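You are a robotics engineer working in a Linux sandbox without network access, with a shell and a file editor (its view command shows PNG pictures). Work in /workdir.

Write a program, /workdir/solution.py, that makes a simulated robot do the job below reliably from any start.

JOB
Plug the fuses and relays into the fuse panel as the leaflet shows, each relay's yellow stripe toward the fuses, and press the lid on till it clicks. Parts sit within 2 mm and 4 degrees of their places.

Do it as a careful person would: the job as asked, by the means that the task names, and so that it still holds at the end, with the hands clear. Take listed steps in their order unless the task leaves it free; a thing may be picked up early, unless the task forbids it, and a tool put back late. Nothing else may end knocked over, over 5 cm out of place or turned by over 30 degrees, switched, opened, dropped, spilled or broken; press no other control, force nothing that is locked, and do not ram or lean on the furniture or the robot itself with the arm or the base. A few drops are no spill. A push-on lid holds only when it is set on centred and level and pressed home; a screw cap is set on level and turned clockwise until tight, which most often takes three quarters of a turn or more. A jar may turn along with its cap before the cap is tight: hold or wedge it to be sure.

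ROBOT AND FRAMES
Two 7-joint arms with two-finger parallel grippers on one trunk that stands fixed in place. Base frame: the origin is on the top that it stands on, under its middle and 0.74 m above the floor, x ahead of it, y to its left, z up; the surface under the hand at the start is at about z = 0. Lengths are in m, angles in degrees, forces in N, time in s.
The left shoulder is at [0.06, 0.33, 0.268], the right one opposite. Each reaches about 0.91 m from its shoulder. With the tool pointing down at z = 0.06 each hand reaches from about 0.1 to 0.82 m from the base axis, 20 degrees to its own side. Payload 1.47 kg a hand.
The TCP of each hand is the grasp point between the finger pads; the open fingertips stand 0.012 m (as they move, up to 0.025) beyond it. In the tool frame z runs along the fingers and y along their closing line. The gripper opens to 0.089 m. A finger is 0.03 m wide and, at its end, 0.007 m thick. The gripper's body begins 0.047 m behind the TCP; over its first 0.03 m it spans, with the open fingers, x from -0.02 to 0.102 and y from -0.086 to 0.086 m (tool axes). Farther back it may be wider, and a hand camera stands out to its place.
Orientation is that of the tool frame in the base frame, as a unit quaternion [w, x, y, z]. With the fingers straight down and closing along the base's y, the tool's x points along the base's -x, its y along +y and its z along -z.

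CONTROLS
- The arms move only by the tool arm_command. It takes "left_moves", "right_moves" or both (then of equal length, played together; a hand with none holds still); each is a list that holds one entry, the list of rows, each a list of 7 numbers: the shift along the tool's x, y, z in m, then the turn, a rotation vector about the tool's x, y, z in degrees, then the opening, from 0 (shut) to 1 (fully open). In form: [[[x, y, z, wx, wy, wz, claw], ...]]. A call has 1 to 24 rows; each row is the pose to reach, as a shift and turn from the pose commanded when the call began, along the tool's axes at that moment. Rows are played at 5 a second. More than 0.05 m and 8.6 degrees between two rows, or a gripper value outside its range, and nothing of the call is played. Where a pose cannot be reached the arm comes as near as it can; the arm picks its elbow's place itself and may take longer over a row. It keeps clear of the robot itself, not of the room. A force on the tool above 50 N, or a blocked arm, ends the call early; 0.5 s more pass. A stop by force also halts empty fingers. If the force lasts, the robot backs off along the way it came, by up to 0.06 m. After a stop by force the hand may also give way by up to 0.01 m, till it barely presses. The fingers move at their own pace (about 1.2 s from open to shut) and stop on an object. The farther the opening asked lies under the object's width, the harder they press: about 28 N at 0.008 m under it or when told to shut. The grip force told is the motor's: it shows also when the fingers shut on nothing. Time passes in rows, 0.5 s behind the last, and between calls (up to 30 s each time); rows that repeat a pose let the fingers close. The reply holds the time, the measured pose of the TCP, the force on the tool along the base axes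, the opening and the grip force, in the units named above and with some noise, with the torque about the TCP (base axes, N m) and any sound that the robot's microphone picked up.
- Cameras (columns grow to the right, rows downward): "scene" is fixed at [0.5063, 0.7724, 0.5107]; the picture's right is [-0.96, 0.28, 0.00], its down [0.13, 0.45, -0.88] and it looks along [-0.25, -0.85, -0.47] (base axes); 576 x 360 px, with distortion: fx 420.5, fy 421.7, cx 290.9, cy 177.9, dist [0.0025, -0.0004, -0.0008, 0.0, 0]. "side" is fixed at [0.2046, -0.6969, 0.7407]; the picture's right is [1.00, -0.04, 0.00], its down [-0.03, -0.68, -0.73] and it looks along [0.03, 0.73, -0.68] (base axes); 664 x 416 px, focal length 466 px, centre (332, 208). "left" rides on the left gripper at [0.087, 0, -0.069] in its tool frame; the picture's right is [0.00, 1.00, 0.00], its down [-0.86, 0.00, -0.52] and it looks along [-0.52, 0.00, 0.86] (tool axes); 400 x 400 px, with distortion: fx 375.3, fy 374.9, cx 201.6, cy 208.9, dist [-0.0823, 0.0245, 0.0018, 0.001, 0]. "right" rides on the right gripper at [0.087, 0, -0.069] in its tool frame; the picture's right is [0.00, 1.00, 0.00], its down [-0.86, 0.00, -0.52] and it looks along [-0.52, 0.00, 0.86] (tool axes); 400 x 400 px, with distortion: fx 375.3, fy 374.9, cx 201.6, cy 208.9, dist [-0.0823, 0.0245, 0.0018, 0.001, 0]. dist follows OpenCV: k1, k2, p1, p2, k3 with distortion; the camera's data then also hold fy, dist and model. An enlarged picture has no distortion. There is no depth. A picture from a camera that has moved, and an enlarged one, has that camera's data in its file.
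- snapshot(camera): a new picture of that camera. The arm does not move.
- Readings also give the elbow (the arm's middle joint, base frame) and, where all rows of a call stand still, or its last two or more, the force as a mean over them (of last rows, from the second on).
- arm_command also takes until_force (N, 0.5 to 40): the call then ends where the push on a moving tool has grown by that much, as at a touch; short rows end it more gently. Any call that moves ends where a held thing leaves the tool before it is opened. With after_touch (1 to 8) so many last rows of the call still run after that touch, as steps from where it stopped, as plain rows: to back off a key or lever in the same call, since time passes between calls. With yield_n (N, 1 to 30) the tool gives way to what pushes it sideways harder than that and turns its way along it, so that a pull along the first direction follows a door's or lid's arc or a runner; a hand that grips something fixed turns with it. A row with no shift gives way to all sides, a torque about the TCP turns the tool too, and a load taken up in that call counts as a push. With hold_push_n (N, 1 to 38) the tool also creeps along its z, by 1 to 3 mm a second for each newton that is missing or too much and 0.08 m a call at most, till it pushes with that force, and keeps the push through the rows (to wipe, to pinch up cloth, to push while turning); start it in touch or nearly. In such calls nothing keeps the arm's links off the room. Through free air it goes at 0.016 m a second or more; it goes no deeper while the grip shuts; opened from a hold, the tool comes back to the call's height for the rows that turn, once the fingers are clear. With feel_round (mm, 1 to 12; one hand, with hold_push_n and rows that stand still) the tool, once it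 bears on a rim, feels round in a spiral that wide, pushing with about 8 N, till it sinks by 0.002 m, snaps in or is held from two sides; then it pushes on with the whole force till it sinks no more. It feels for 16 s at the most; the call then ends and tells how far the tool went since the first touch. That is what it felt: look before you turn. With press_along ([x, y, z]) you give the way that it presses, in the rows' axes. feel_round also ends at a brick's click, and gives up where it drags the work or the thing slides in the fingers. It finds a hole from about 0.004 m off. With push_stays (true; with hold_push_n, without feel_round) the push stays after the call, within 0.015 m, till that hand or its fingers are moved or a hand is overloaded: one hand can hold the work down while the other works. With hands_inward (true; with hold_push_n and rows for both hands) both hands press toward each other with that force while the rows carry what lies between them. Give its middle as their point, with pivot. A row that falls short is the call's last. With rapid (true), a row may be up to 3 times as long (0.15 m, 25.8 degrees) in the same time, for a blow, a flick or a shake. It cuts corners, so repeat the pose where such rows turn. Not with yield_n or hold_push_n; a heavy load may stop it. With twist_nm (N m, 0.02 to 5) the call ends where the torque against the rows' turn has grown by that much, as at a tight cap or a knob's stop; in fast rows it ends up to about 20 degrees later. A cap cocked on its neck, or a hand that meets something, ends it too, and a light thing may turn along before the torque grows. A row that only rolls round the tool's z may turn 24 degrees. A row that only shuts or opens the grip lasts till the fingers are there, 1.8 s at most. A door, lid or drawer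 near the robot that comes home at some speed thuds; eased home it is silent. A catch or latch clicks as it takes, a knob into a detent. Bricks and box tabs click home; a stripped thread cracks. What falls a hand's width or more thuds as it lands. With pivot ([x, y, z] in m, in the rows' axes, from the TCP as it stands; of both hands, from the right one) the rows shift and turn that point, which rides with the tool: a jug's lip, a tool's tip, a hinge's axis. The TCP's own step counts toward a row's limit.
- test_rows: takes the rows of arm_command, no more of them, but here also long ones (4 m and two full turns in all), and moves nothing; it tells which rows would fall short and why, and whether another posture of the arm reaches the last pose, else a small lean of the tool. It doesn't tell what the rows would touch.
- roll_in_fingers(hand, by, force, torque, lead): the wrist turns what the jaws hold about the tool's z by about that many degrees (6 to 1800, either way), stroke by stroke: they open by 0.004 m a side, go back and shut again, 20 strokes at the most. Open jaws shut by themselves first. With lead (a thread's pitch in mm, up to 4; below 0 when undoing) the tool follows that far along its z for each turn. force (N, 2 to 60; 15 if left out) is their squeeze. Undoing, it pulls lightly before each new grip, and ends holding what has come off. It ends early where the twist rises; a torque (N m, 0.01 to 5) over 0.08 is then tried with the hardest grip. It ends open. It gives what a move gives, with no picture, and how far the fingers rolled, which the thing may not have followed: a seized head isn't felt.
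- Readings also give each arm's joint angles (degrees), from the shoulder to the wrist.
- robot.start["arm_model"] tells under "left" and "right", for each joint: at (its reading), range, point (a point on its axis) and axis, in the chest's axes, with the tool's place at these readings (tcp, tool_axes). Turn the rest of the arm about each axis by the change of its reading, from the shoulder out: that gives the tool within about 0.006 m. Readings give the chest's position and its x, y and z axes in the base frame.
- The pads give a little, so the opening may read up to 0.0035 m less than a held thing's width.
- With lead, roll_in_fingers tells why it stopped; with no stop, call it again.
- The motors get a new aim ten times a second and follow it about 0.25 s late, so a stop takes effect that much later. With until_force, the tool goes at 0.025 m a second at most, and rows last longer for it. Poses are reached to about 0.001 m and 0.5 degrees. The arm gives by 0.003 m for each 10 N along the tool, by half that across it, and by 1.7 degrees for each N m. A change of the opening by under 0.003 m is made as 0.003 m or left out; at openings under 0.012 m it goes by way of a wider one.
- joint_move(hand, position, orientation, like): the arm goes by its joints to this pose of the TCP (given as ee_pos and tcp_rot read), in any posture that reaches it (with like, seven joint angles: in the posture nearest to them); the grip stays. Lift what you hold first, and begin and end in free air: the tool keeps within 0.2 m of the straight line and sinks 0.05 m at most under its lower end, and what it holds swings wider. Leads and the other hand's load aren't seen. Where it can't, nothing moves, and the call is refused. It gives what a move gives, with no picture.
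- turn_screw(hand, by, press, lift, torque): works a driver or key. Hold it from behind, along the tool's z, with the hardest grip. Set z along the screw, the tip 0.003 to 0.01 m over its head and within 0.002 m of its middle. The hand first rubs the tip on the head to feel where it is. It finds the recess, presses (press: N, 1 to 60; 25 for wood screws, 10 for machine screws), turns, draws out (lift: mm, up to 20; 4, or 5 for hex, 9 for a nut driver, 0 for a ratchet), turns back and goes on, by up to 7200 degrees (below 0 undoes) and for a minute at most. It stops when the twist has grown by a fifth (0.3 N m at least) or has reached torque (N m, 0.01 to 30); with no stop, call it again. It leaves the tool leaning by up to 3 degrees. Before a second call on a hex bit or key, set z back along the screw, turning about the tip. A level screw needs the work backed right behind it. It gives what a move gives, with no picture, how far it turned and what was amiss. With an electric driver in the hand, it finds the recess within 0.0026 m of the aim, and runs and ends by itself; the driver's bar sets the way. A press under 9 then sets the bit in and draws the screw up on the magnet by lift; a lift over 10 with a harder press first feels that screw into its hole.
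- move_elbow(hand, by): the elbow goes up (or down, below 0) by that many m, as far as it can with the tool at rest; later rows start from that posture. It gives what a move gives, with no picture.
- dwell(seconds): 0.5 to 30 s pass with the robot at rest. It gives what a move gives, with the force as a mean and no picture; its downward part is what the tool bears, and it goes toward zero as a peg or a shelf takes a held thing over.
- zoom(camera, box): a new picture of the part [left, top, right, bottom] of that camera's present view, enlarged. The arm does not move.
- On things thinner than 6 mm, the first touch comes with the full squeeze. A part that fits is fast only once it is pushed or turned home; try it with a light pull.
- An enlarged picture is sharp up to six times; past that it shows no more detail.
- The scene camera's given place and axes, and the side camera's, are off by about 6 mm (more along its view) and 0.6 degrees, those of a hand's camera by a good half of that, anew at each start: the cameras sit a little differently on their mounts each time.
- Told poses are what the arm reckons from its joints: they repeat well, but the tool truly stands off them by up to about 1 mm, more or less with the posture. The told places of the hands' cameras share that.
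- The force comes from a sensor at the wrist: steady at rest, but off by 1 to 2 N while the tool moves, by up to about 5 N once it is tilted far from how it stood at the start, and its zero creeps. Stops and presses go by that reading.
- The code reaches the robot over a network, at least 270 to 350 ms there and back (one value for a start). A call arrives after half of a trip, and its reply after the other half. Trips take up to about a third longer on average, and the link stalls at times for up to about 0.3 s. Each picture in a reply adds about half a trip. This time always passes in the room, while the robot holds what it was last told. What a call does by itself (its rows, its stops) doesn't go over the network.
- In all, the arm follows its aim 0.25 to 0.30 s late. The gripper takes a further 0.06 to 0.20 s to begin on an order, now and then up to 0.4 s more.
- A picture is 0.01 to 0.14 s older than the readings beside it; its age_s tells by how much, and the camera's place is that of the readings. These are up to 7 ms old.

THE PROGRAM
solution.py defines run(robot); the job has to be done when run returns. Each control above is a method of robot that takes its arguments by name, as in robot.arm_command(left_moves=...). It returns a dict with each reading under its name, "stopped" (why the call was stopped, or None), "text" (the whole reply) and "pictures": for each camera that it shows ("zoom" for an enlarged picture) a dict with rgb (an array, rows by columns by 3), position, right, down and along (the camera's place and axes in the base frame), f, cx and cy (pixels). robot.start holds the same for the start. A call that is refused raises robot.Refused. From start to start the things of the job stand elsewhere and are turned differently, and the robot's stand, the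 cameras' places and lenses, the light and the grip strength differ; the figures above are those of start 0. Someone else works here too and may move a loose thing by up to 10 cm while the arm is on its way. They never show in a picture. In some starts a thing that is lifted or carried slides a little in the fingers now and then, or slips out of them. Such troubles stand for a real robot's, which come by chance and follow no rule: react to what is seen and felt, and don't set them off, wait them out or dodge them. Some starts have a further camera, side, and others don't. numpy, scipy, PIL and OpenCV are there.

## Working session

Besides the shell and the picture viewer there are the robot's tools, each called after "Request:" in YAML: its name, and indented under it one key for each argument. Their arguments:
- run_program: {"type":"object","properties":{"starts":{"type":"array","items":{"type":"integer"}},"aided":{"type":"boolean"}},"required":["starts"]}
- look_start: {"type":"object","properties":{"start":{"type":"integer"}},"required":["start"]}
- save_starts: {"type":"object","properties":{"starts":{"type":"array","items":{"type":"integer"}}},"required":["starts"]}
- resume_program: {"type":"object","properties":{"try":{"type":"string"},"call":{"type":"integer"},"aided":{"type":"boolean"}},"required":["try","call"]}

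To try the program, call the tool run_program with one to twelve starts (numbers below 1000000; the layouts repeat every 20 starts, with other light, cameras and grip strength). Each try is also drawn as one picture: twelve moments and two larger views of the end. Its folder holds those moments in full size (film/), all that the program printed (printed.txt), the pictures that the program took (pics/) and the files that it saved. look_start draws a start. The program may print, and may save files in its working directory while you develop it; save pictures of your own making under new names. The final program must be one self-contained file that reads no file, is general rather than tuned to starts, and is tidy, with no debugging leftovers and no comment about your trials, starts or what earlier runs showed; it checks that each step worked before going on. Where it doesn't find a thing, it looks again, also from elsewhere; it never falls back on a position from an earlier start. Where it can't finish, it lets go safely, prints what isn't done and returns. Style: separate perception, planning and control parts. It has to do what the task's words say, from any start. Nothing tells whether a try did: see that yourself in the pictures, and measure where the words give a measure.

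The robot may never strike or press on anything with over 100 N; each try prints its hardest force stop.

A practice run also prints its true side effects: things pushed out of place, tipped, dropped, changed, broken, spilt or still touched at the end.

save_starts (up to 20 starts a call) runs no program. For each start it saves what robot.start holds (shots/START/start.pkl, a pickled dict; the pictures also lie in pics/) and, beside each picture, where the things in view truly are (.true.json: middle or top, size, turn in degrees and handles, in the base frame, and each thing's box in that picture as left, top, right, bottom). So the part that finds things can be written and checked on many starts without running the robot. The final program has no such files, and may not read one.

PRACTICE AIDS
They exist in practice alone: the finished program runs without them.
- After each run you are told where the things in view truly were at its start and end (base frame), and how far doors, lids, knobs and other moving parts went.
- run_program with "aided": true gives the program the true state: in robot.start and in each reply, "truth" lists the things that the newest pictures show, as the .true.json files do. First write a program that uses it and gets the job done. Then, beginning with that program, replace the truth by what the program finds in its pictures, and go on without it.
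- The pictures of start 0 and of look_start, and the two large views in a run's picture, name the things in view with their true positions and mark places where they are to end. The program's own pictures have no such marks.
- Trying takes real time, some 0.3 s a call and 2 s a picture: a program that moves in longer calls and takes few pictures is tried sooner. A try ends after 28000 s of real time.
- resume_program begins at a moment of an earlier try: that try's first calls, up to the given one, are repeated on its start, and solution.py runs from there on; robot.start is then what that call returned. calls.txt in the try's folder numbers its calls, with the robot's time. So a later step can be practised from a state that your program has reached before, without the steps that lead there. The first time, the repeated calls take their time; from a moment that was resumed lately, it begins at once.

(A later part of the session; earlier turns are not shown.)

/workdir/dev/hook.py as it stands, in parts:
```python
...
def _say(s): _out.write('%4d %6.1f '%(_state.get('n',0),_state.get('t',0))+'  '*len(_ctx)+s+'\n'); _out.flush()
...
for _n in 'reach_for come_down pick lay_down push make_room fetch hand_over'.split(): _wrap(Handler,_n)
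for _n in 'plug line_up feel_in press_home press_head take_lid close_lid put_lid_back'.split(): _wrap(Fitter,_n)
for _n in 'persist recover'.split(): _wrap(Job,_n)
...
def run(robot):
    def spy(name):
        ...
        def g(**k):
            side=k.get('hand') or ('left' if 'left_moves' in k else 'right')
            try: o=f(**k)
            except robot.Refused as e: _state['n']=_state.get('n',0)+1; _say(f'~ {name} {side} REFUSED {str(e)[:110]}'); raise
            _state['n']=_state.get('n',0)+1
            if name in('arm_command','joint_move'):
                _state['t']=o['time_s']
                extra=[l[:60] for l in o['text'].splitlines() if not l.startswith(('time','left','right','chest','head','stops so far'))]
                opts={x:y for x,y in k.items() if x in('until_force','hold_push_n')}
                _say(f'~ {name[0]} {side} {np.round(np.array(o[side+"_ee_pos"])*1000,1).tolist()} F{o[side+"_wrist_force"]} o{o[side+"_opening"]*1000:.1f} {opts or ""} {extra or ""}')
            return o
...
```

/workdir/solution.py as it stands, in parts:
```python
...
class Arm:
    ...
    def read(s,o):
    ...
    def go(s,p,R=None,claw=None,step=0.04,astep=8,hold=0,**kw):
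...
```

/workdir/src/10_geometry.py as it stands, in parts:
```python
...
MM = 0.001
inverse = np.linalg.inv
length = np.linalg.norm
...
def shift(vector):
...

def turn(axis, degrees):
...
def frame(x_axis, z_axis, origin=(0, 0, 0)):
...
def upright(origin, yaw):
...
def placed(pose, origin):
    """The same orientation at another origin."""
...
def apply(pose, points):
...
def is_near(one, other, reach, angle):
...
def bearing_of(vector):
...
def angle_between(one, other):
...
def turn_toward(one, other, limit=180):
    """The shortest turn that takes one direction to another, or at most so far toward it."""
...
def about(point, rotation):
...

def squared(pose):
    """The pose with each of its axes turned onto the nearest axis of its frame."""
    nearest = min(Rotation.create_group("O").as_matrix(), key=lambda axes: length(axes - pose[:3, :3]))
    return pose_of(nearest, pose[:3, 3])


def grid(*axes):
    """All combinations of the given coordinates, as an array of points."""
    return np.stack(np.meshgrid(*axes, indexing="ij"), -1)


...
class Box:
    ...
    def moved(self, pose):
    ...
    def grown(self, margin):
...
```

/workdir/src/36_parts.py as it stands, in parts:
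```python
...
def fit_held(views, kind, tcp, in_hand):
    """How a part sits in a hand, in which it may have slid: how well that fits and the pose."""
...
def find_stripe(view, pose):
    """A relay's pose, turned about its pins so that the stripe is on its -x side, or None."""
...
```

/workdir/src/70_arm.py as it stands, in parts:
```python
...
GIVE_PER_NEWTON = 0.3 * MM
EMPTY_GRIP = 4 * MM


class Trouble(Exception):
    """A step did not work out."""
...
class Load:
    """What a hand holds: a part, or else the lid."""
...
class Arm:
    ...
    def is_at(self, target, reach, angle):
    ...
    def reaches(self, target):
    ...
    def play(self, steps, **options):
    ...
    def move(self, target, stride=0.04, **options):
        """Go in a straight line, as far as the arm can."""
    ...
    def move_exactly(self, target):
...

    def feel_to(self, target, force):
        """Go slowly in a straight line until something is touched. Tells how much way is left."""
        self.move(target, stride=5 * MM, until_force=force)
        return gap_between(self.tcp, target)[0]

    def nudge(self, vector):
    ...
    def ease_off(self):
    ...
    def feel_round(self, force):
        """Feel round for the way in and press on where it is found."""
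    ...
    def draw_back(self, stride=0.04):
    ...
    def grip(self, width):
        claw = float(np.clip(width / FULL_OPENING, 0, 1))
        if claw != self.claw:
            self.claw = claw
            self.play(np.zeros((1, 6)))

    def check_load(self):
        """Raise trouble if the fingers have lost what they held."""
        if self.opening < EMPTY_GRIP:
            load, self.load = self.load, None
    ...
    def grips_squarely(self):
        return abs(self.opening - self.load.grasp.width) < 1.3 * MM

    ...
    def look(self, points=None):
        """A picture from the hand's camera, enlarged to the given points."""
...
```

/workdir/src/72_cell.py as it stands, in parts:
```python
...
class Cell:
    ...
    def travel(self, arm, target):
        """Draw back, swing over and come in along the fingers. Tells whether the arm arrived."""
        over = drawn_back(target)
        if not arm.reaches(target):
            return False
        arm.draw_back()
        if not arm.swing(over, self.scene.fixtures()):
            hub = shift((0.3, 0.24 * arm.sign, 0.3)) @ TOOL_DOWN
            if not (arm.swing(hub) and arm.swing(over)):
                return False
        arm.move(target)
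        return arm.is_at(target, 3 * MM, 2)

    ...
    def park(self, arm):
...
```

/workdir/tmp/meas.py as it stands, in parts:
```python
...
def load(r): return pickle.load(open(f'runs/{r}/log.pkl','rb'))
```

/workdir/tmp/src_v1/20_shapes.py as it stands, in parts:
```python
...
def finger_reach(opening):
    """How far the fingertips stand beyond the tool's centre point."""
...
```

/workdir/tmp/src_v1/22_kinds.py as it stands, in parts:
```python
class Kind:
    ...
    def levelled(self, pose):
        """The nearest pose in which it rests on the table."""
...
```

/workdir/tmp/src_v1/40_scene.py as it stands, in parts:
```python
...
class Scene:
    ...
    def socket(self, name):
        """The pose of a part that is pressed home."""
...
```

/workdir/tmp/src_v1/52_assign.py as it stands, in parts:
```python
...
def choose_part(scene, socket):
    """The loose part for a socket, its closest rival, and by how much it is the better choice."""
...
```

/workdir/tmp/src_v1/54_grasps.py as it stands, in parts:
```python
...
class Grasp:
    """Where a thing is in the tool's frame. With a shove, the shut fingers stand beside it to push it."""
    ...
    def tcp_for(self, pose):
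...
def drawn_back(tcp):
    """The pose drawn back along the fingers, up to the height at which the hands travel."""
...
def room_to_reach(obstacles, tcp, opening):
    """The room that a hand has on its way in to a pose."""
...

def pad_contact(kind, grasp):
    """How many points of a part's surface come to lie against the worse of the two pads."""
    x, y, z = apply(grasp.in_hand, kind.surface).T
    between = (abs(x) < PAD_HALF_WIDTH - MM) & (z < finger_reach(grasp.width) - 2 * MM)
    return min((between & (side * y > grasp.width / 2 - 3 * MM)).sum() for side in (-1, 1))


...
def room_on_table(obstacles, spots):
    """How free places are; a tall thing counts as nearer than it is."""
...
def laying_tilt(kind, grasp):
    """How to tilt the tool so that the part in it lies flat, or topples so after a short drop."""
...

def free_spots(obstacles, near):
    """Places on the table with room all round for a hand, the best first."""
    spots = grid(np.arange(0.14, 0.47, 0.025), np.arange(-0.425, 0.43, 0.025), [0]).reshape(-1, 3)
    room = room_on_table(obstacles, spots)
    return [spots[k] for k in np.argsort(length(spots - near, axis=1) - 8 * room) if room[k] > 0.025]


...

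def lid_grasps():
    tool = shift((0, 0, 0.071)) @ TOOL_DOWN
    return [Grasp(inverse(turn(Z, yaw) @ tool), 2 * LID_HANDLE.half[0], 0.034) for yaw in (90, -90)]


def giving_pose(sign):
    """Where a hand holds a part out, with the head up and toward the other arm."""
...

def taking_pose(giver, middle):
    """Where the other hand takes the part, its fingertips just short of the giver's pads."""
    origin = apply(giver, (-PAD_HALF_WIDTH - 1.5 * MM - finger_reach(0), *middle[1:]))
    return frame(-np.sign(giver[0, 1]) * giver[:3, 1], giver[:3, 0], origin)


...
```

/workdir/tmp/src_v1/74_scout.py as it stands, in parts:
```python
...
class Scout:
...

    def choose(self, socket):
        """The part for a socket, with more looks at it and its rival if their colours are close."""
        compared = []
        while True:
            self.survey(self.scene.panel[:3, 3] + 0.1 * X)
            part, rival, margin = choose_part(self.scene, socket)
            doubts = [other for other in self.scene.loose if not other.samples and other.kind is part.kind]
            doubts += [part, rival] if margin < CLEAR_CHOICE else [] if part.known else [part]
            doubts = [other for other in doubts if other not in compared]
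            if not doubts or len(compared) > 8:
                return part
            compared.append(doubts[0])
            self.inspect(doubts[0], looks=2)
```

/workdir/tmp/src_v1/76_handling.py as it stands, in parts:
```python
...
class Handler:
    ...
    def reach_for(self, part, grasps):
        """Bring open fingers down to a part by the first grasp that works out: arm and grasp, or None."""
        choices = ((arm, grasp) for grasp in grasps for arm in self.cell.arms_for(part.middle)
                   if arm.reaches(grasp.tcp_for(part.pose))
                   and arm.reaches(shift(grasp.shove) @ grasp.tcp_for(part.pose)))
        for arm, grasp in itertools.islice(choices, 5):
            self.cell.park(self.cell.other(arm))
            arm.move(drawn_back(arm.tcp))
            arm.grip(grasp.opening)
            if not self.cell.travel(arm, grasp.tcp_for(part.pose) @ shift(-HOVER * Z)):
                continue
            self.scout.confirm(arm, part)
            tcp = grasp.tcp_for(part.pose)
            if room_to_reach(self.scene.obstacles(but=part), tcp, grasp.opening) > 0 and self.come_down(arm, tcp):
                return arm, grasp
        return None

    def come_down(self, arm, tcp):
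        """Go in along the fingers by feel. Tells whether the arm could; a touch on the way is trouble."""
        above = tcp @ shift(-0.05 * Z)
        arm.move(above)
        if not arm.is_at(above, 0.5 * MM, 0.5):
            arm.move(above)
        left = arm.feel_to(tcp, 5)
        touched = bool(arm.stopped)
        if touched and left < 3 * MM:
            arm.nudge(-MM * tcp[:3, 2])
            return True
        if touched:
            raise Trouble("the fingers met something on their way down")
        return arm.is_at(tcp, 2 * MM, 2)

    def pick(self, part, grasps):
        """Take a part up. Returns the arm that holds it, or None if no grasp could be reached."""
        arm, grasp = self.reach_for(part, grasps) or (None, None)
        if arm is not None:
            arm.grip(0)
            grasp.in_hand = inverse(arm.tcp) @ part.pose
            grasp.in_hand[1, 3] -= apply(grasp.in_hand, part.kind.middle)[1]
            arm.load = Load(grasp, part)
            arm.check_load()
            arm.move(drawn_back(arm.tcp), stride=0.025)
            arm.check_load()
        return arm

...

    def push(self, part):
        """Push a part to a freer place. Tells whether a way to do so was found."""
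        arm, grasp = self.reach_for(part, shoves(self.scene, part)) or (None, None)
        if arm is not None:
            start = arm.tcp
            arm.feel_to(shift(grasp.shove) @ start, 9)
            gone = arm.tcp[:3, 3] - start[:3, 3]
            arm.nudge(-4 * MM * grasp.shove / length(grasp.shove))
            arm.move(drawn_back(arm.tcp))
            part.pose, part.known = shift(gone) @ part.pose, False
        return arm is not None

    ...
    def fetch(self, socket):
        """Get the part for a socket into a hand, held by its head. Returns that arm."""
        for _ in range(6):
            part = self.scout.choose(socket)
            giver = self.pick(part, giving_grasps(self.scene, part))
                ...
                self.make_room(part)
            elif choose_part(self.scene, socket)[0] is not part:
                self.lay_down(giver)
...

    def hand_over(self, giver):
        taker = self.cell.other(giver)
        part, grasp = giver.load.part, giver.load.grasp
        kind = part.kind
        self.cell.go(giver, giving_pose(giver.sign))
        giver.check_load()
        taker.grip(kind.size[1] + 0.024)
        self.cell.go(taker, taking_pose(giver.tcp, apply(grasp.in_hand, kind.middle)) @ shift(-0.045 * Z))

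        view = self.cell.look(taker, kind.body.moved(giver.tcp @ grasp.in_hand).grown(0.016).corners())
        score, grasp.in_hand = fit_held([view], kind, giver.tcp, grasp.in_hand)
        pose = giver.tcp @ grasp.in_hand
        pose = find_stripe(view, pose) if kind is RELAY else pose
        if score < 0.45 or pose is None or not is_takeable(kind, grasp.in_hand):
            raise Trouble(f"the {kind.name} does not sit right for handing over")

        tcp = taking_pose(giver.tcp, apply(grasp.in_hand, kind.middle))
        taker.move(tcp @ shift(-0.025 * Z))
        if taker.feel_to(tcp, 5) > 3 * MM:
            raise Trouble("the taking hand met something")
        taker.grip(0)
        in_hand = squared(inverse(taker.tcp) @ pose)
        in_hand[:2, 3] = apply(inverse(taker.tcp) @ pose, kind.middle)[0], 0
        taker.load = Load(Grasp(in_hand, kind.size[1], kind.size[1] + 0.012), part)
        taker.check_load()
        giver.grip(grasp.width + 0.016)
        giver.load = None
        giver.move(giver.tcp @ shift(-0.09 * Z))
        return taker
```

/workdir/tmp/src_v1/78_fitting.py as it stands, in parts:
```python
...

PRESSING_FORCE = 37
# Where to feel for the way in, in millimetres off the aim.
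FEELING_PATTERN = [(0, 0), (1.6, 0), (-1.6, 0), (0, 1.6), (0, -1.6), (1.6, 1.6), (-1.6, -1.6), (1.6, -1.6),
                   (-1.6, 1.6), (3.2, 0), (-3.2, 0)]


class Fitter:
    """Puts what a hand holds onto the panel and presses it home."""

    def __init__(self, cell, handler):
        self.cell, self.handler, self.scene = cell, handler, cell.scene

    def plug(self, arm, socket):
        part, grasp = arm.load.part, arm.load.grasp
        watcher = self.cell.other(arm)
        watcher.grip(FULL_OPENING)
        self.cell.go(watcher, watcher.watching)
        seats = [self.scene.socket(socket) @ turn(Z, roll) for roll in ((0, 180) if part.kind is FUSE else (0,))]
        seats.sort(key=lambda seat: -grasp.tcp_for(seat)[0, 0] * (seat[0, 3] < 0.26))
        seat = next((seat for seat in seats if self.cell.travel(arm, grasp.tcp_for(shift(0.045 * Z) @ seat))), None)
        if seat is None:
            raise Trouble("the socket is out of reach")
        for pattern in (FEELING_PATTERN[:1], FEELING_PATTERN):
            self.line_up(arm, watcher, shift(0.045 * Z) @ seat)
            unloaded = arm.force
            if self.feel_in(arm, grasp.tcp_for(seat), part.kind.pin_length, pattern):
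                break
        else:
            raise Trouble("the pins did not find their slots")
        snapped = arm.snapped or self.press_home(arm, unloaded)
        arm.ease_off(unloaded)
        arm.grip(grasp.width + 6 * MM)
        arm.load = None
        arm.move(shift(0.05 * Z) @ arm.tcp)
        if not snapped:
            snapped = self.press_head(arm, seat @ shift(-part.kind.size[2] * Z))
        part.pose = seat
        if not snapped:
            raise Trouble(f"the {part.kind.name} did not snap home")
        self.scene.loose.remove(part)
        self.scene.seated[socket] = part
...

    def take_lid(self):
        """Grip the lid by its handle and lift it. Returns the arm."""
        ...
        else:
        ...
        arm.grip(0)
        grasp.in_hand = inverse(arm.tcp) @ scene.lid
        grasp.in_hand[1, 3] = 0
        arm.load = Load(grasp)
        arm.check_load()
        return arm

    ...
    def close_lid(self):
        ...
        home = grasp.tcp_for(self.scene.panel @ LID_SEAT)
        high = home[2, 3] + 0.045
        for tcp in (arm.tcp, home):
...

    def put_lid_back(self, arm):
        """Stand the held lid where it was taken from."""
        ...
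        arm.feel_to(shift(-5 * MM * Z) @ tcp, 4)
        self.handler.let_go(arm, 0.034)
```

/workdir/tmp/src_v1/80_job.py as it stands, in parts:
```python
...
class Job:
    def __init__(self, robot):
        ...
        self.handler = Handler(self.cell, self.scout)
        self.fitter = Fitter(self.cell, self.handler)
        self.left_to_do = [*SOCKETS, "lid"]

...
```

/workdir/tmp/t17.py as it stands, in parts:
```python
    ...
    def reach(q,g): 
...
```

```bash
cd /workdir && python3 - <<'E'
def sub(f,a,b,n=1):
    s=open(f).read(); assert s.count(a)>=1,(f,a); open(f,'w').write(s.replace(a,b) if n==0 else s.replace(a,b,n))
def cut(f,a,b,new):
    s=open(f).read(); i=s.index(a); j=s.index(b,i) if b else len(s); open(f,'w').write(s[:i]+new+s[j:])
cut('src/10_geometry.py','def squared(','def grid(','')
f='src/54_grasps.py'
cut(f,'def taking_pose(',None,'''def taking_grasp(kind, giver, in_hand):
    """The other hand's grasp of a part that is held out: square to it and just short of the giver's pads."""
    pins = in_hand[:3, 2] * [1, 0, 1]
    tool = placed(turn_toward(X, pins) @ frame(-np.sign(giver[0, 1]) * Y, X), apply(in_hand, kind.middle))
    opening = kind.size[1] + 0.016
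    tips = apply(tool, [(0, side * (opening / 2 + 7 * MM), finger_reach(0)) for side in (-1, 1)])
    tool = tool @ shift(-Z * (tips[:, 0].max() + PAD_HALF_WIDTH + 1.5 * MM) / tool[0, 2])
    return Grasp(inverse(tool) @ in_hand, kind.size[1], opening)


def head_cover(kind, grasp):
    """How far the fingers reach over a part's head."""
    return finger_reach(0) - apply(grasp.in_hand, -kind.size[2] * Z)[2]
''')
sub(f,'''def pad_contact(''','''def pinched(kind, in_hand, opening):
    """The grasp once the pads have shut on a part: it sits square to them and midway between them."""
    axis = in_hand[:3, abs(in_hand[1, :3]).argmax()]
    in_hand = about(apply(in_hand, kind.middle), turn_toward(axis * np.sign(axis[1]), Y)) @ in_hand
    across = apply(in_hand, kind.corners)[:, 1]
    return Grasp(shift(-Y * (across.min() + across.max()) / 2) @ in_hand, np.ptp(across), opening)


def pad_contact(''')
cut(f,'def free_spots(','def lid_grasps','''def free_spots(obstacles, near, shoulder):
    """Places on the table with room all round for a hand, the best first."""
    spots = grid(np.arange(0.14, 0.47, 0.025), np.arange(-0.425, 0.43, 0.025), [0]).reshape(-1, 3)
    room = room_on_table(obstacles, spots)
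    across = np.maximum(0, -np.sign(shoulder[1]) * spots[:, 1])
    costs = length((spots - near)[:, :2], axis=1) + 2 * across - 8 * room
    return [spots[k] for k in np.argsort(costs) if room[k] > 0.025]


def laying_poses(scene, part, grasp, near, shoulder):
    """Poses of the tool that lay a held part on a free spot, its pins across the arm's reach."""
    tool = laying_tilt(part.kind, grasp)
    pins = bearing_of((tool @ grasp.in_hand)[:3, 2])
    obstacles = scene.obstacles(but=part)
    for spot in free_spots(obstacles, near, shoulder):
        for across in (90, -90, 135, -135, 45, -45):
            tcp = upright(spot, bearing_of(spot - shoulder) + across - pins) @ tool
            if room_to_reach(obstacles, tcp, grasp.opening) > 8 * MM:
                yield tcp


''')
f='src/76_handling.py'
sub(f,'''            arm.move(drawn_back(arm.tcp))
            arm.grip(grasp.opening)
            if not self.cell.travel''','''            arm.draw_back()
            arm.grip(grasp.opening)
            if not self.cell.travel''')
sub(f,'''        arm.move(above)
        if not arm.is_at(above, 0.5 * MM, 0.5):
            arm.move(above)
''','''        arm.move(above)
''')
cut(f,'    def pick(','    def push(','''    def close_on(self, arm, load):
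        """Shut the fingers on a thing; if they hold nothing they open again."""
        arm.grip(0)
        if arm.opening < EMPTY_GRIP:
            arm.grip(load.grasp.opening)
            raise Trouble(f"the {load.name} was not between the fingers")
        arm.load = load

    def pick(self, part, grasps):
        """Take a part up. Returns the arm that holds it, or None if no grasp could be reached."""
        arm, grasp = self.reach_for(part, grasps) or (None, None)
        if arm is not None:
            self.close_on(arm, Load(pinched(part.kind, inverse(arm.tcp) @ part.pose, grasp.opening), part))
            arm.draw_back(stride=0.025)
            arm.check_load()
        return arm

    def lay_down(self, arm):
        """Lay the held part flat on a free spot, or failing that on what is under the hand."""
        part, grasp = arm.load.part, arm.load.grasp
        self.cell.park(self.cell.other(arm))
        poses = laying_poses(self.scene, part, grasp, arm.tcp[:3, 3], arm.kinematics.shoulder)
        for tcp in itertools.islice(filter(lambda tcp: self.suits(arm, tcp), poses), 16):
            if self.cell.travel(arm, tcp @ shift(-0.045 * Z)):
                break
        else:
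            tcp = placed(arm.tcp, arm.tcp[:3, 3] * [1, 1, 0])
        arm.check_load()
        arm.feel_to(tcp @ shift(0.5 * MM * Z), 3)
        part.pose = part.kind.levelled(arm.tcp @ grasp.in_hand)
        part.known = False
        self.let_go(arm)

    def suits(self, arm, tcp):
        """Whether an arm can lay its part down like this, and one can take it up from there."""
        pins = (tcp @ arm.load.grasp.in_hand)[:3, 2]
        again = upright(tcp[:3, 3], bearing_of(-pins)) @ TOOL_DOWN
        return arm.reaches(tcp) and any(all(other.reaches(again @ turn(Z, yaw)) for yaw in (-20, 0, 20))
                                        for other in self.cell.arms)

    def let_go(self, arm):
        arm.grip(arm.opening + 0.016)
        arm.load = None
        arm.draw_back()

''')
sub(f,'''            arm.move(drawn_back(arm.tcp))
            part.pose, part.known''','''            arm.draw_back()
            part.pose, part.known''')
sub(f,'''            elif choose_part(self.scene, socket)[0] is not part:''','''            elif choose_part(self.scene, socket)[0] is not part or not giver.grips_squarely():''')
cut(f,'    def hand_over(',None,'''    def hand_over(self, giver):
        """The other hand takes the part over by its head. Returns that arm."""
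        taker = self.cell.other(giver)
        part, held = giver.load.part, giver.load.grasp
        kind = part.kind
        self.cell.go(giver, giving_pose(giver.sign))
        giver.check_load()
        grasp = taking_grasp(kind, giver.tcp, held.in_hand)
        taker.grip(grasp.opening + 0.01)
        self.cell.go(taker, grasp.tcp_for(giver.tcp @ held.in_hand) @ shift(-0.045 * Z))

        views = self.scout.see_held(giver)
        pose = giver.tcp @ held.in_hand
        pose = find_stripe(views[1], pose) if kind is RELAY else pose
        if pose is None:
            raise Trouble("the relay's stripe could not be made out")
        grasp = taking_grasp(kind, giver.tcp, inverse(giver.tcp) @ pose)
        if head_cover(kind, grasp) < 7.5 * MM:
            raise Trouble(f"the {kind.name} has slid too far for handing over")

        tcp = grasp.tcp_for(pose)
        taker.grip(grasp.opening)
        taker.move(tcp @ shift(-0.025 * Z))
        if taker.feel_to(tcp, 5) > 3 * MM:
            raise Trouble("the taking hand met something")
        taker.grip(0)
        if abs(taker.opening - grasp.width) > SQUARE_GRIP:
            taker.grip(grasp.opening)
            raise Trouble(f"the taking hand did not shut squarely on the {kind.name}")
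        taker.load = Load(pinched(kind, inverse(taker.tcp) @ pose, grasp.opening), part)
        giver.grip(held.width + 0.016)
        giver.load = None
        giver.move(giver.tcp @ shift(-0.09 * Z))
        return taker
''')
sub('src/70_arm.py','< 1.3 * MM','< SQUARE_GRIP')
sub('src/70_arm.py','EMPTY_GRIP = 4 * MM','EMPTY_GRIP = 4 * MM\n# How far the opening may be off the width of a thing that sits square between the pads.\nSQUARE_GRIP = 1.3 * MM')
sub('src/70_arm.py','''    def feel_to(self, target, force):
        """Go slowly in a straight line until something is touched. Tells how much way is left."""
        self.move(target, stride=5 * MM, until_force=force)''','''    def feel_to(self, target, force, stride=4 * MM):
        """Go slowly in a straight line until something is touched. Tells how much way is left."""
        self.move(target, stride, until_force=force)''')
sub('src/74_scout.py','''    def choose(self, socket):''','''    def see_held(self, arm):
        """See from both hands how a part sits in the fingers. Returns the two views."""
        kind, grasp = arm.load.part.kind, arm.load.grasp
        for _ in range(2):
            corners = kind.body.moved(arm.tcp @ grasp.in_hand).grown(0.014).corners()
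            views = [self.cell.look(hand, corners) for hand in (arm, self.cell.other(arm))]
            score, in_hand = fit_held(views, kind, arm.tcp, grasp.in_hand)
            if score > 0.45:
                grasp.in_hand = in_hand
                return views
        arm.wait()
        arm.check_load()
        raise Trouble(f"the {kind.name} could not be made out in the fingers")

    def choose(self, socket):''')
sub('src/70_arm.py','''            self.claw = claw
            self.play(np.zeros((1, 6)))
''','''            self.claw = claw
            self.wait()

    def wait(self):
        self.play(np.zeros((1, 6)))
''')
f='src/78_fitting.py'
cut(f,'PRESSING_FORCE = 37','    def take_lid(','''PRESSING_FORCE = 37
HARDEST_FORCE = 45
# How far over its seat a part is held for lining up.
LINING_UP = shift(0.045 * Z)


class Fitter:
    """Puts what a hand holds onto the panel and presses it home."""

    def __init__(self, cell, scout, handler):
        self.cell, self.scout, self.handler, self.scene = cell, scout, handler, cell.scene

    def plug(self, arm, socket):
        """Plug in the part that a hand holds by its head, while the other hand's camera watches."""
        part, grasp = arm.load.part, arm.load.grasp
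        watcher = self.cell.other(arm)
        watcher.grip(FULL_OPENING)
        self.cell.go(watcher, watcher.watching)
        seat = self.carry_to(arm, socket)
        for _ in range(3):
            self.line_up(arm, seat)
            snapped = self.push_home(arm, grasp.tcp_for(seat), part.kind.pin_length)
            if snapped or self.stands_in(arm, seat):
                break
            arm.move(placed(arm.tcp, apply(LINING_UP, arm.tcp[:3, 3])), stride=0.01)
        else:
            raise Trouble("the pins did not find their slots")
        arm.grip(grasp.width + 6 * MM)
        arm.load = None
        arm.move(shift(0.05 * Z) @ arm.tcp)
        if not (snapped or self.press_head(arm, apply(seat, -part.kind.size[2] * Z))):
            raise Trouble(f"the {part.kind.name} did not snap home")
        part.pose = seat
        self.scene.loose.remove(part)
        self.scene.seated[socket] = part

    def carry_to(self, arm, socket):
        """Take the held part over its socket. Returns its pose once home; a fuse may go either way round."""
        kind, grasp = arm.load.part.kind, arm.load.grasp
        seats = [self.scene.socket(socket) @ turn(Z, roll) for roll in ((0, 180) if kind is FUSE else (0,))]
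        # Near the robot the hand's camera had better face away from the post.
        seats.sort(key=lambda seat: -grasp.tcp_for(seat)[0, 0] * (seat[0, 3] < 0.26))
        for seat in seats:
            if self.cell.travel(arm, grasp.tcp_for(LINING_UP @ seat)):
                return seat
        raise Trouble("the socket is out of reach")

    def line_up(self, arm, seat):
        """Hold the part over its seat until the cameras find it there."""
        kind, grasp = arm.load.part.kind, arm.load.grasp
        for _ in range(3):
            arm.move_exactly(grasp.tcp_for(LINING_UP @ seat))
            arm.check_load()
            if not arm.grips_squarely():
                raise Trouble(f"the {kind.name} is cocked in the fingers")
            self.scout.see_held(arm)
            if head_cover(kind, grasp) < 5 * MM or angle_between(grasp.in_hand[:3, 2], Z) > 20:
                raise Trouble(f"the {kind.name} has slid too far in the fingers")
            if is_near(arm.tcp @ grasp.in_hand, LINING_UP @ seat, 3 * MM, 4):
                return
        raise Trouble(f"the {kind.name} could not be lined up")

    def push_home(self, arm, home, depth):
        """Come down lightly, feel for the way in if need be, and press. Tells whether it snapped."""
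        def entered():
            return arm.tcp[2, 3] - home[2, 3] < depth - 2.2 * MM

        arm.move_exactly(shift((depth + 3 * MM) * Z) @ home)
        arm.check_load()
        arm.snapped = False
        unloaded = arm.force
        arm.feel_to(shift(-MM * Z) @ home, 5, stride=2 * MM)
        if not entered():
            arm.feel_round(PRESSING_FORCE)
        if entered():
            self.press(arm, unloaded)
        return arm.snapped

    def press(self, arm, unloaded):
        """Press ever harder until something snaps, and take the force off again."""
        for force in (22, PRESSING_FORCE):
            if not arm.snapped:
                arm.press(force)
        if not arm.snapped:
            arm.nudge(-(HARDEST_FORCE - arm.force[2] + unloaded[2]) * GIVE_PER_NEWTON * Z)
        arm.ease_off()

    def stands_in(self, arm, seat):
        """Whether the held part is seen to be far enough in its socket to stand by itself."""
        arm.check_load()
        self.scout.see_held(arm)
        return is_near(arm.tcp @ arm.load.grasp.in_hand, seat, 7 * MM, 4)

    def press_head(self, arm, head):
        """Press a part that stands in its socket with the shut fingertips. Tells whether it is home."""
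        arm.grip(0)
        tcp = placed(arm.tcp, head + finger_reach(0) * Z)
        arm.move_exactly(shift(0.012 * Z) @ tcp)
        unloaded = arm.force
        arm.feel_to(shift(-2 * MM * Z) @ tcp, 5, stride=2 * MM)
        self.press(arm, unloaded)
        home = arm.snapped or abs(arm.tcp[2, 3] - tcp[2, 3]) < 1.2 * MM
        arm.move(shift(0.04 * Z) @ arm.tcp)
        return home

''')
sub(f,'''        arm.grip(0)
        grasp.in_hand = inverse(arm.tcp) @ scene.lid
        grasp.in_hand[1, 3] = 0
        arm.load = Load(grasp)
        arm.check_load()
''','''        grasp.in_hand = inverse(arm.tcp) @ scene.lid
        grasp.in_hand[1, 3] = 0
        self.handler.close_on(arm, Load(grasp))
''')
cut(f,'        high = home[2, 3] + 0.045','    def put_lid_back','''        high = home[2, 3] + 0.058
        for tcp in (arm.tcp, home):
            arm.move(placed(tcp, np.r_[tcp[:2, 3], high]), stride=0.02)
            arm.check_load()
        if arm.feel_to(shift(0.014 * Z) @ home, 5) > 2 * MM or not self.push_home(arm, home, 0.0085):
            raise Trouble("the lid did not go onto the panel")
        self.handler.let_go(arm)

''')
sub(f,'self.handler.let_go(arm, 0.034)','self.handler.let_go(arm)')
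sub('src/80_job.py','Fitter(self.cell, self.handler)','Fitter(self.cell, self.scout, self.handler)')
f='dev/hook.py'
sub(f,"'plug line_up feel_in press_home press_head take_lid close_lid put_lid_back'","'plug line_up push_home stands_in press_head take_lid close_lid put_lid_back'")
sub(f,"_say(f'~ {name} {side} REFUSED {str(e)[:110]}')","_say(f'~ {name} {side} REFUSED {str(e)[:60]} {np.round(k.get(\"position\",0),3).tolist()} {np.round(k.get(\"orientation\",0),3).tolist()} {np.round(k.get(\"like\",0)).tolist()}')")
sub(f,"if x in('until_force','hold_push_n')","if x in('until_force','hold_push_n','feel_round')")
sub(f,"extra=[l[:60]","extra=[l[:90]")
E
./mk.sh dev/hook.py && python3 -m pyflakes solution.py 2>/dev/null | head; grep -n "\.settle(\|is_takeable\|taking_pose\|squared(" solution.py
```

```text
2243 solution.py
1703:                self.settle(part, [close])
1736:        self.settle(part, views)
```

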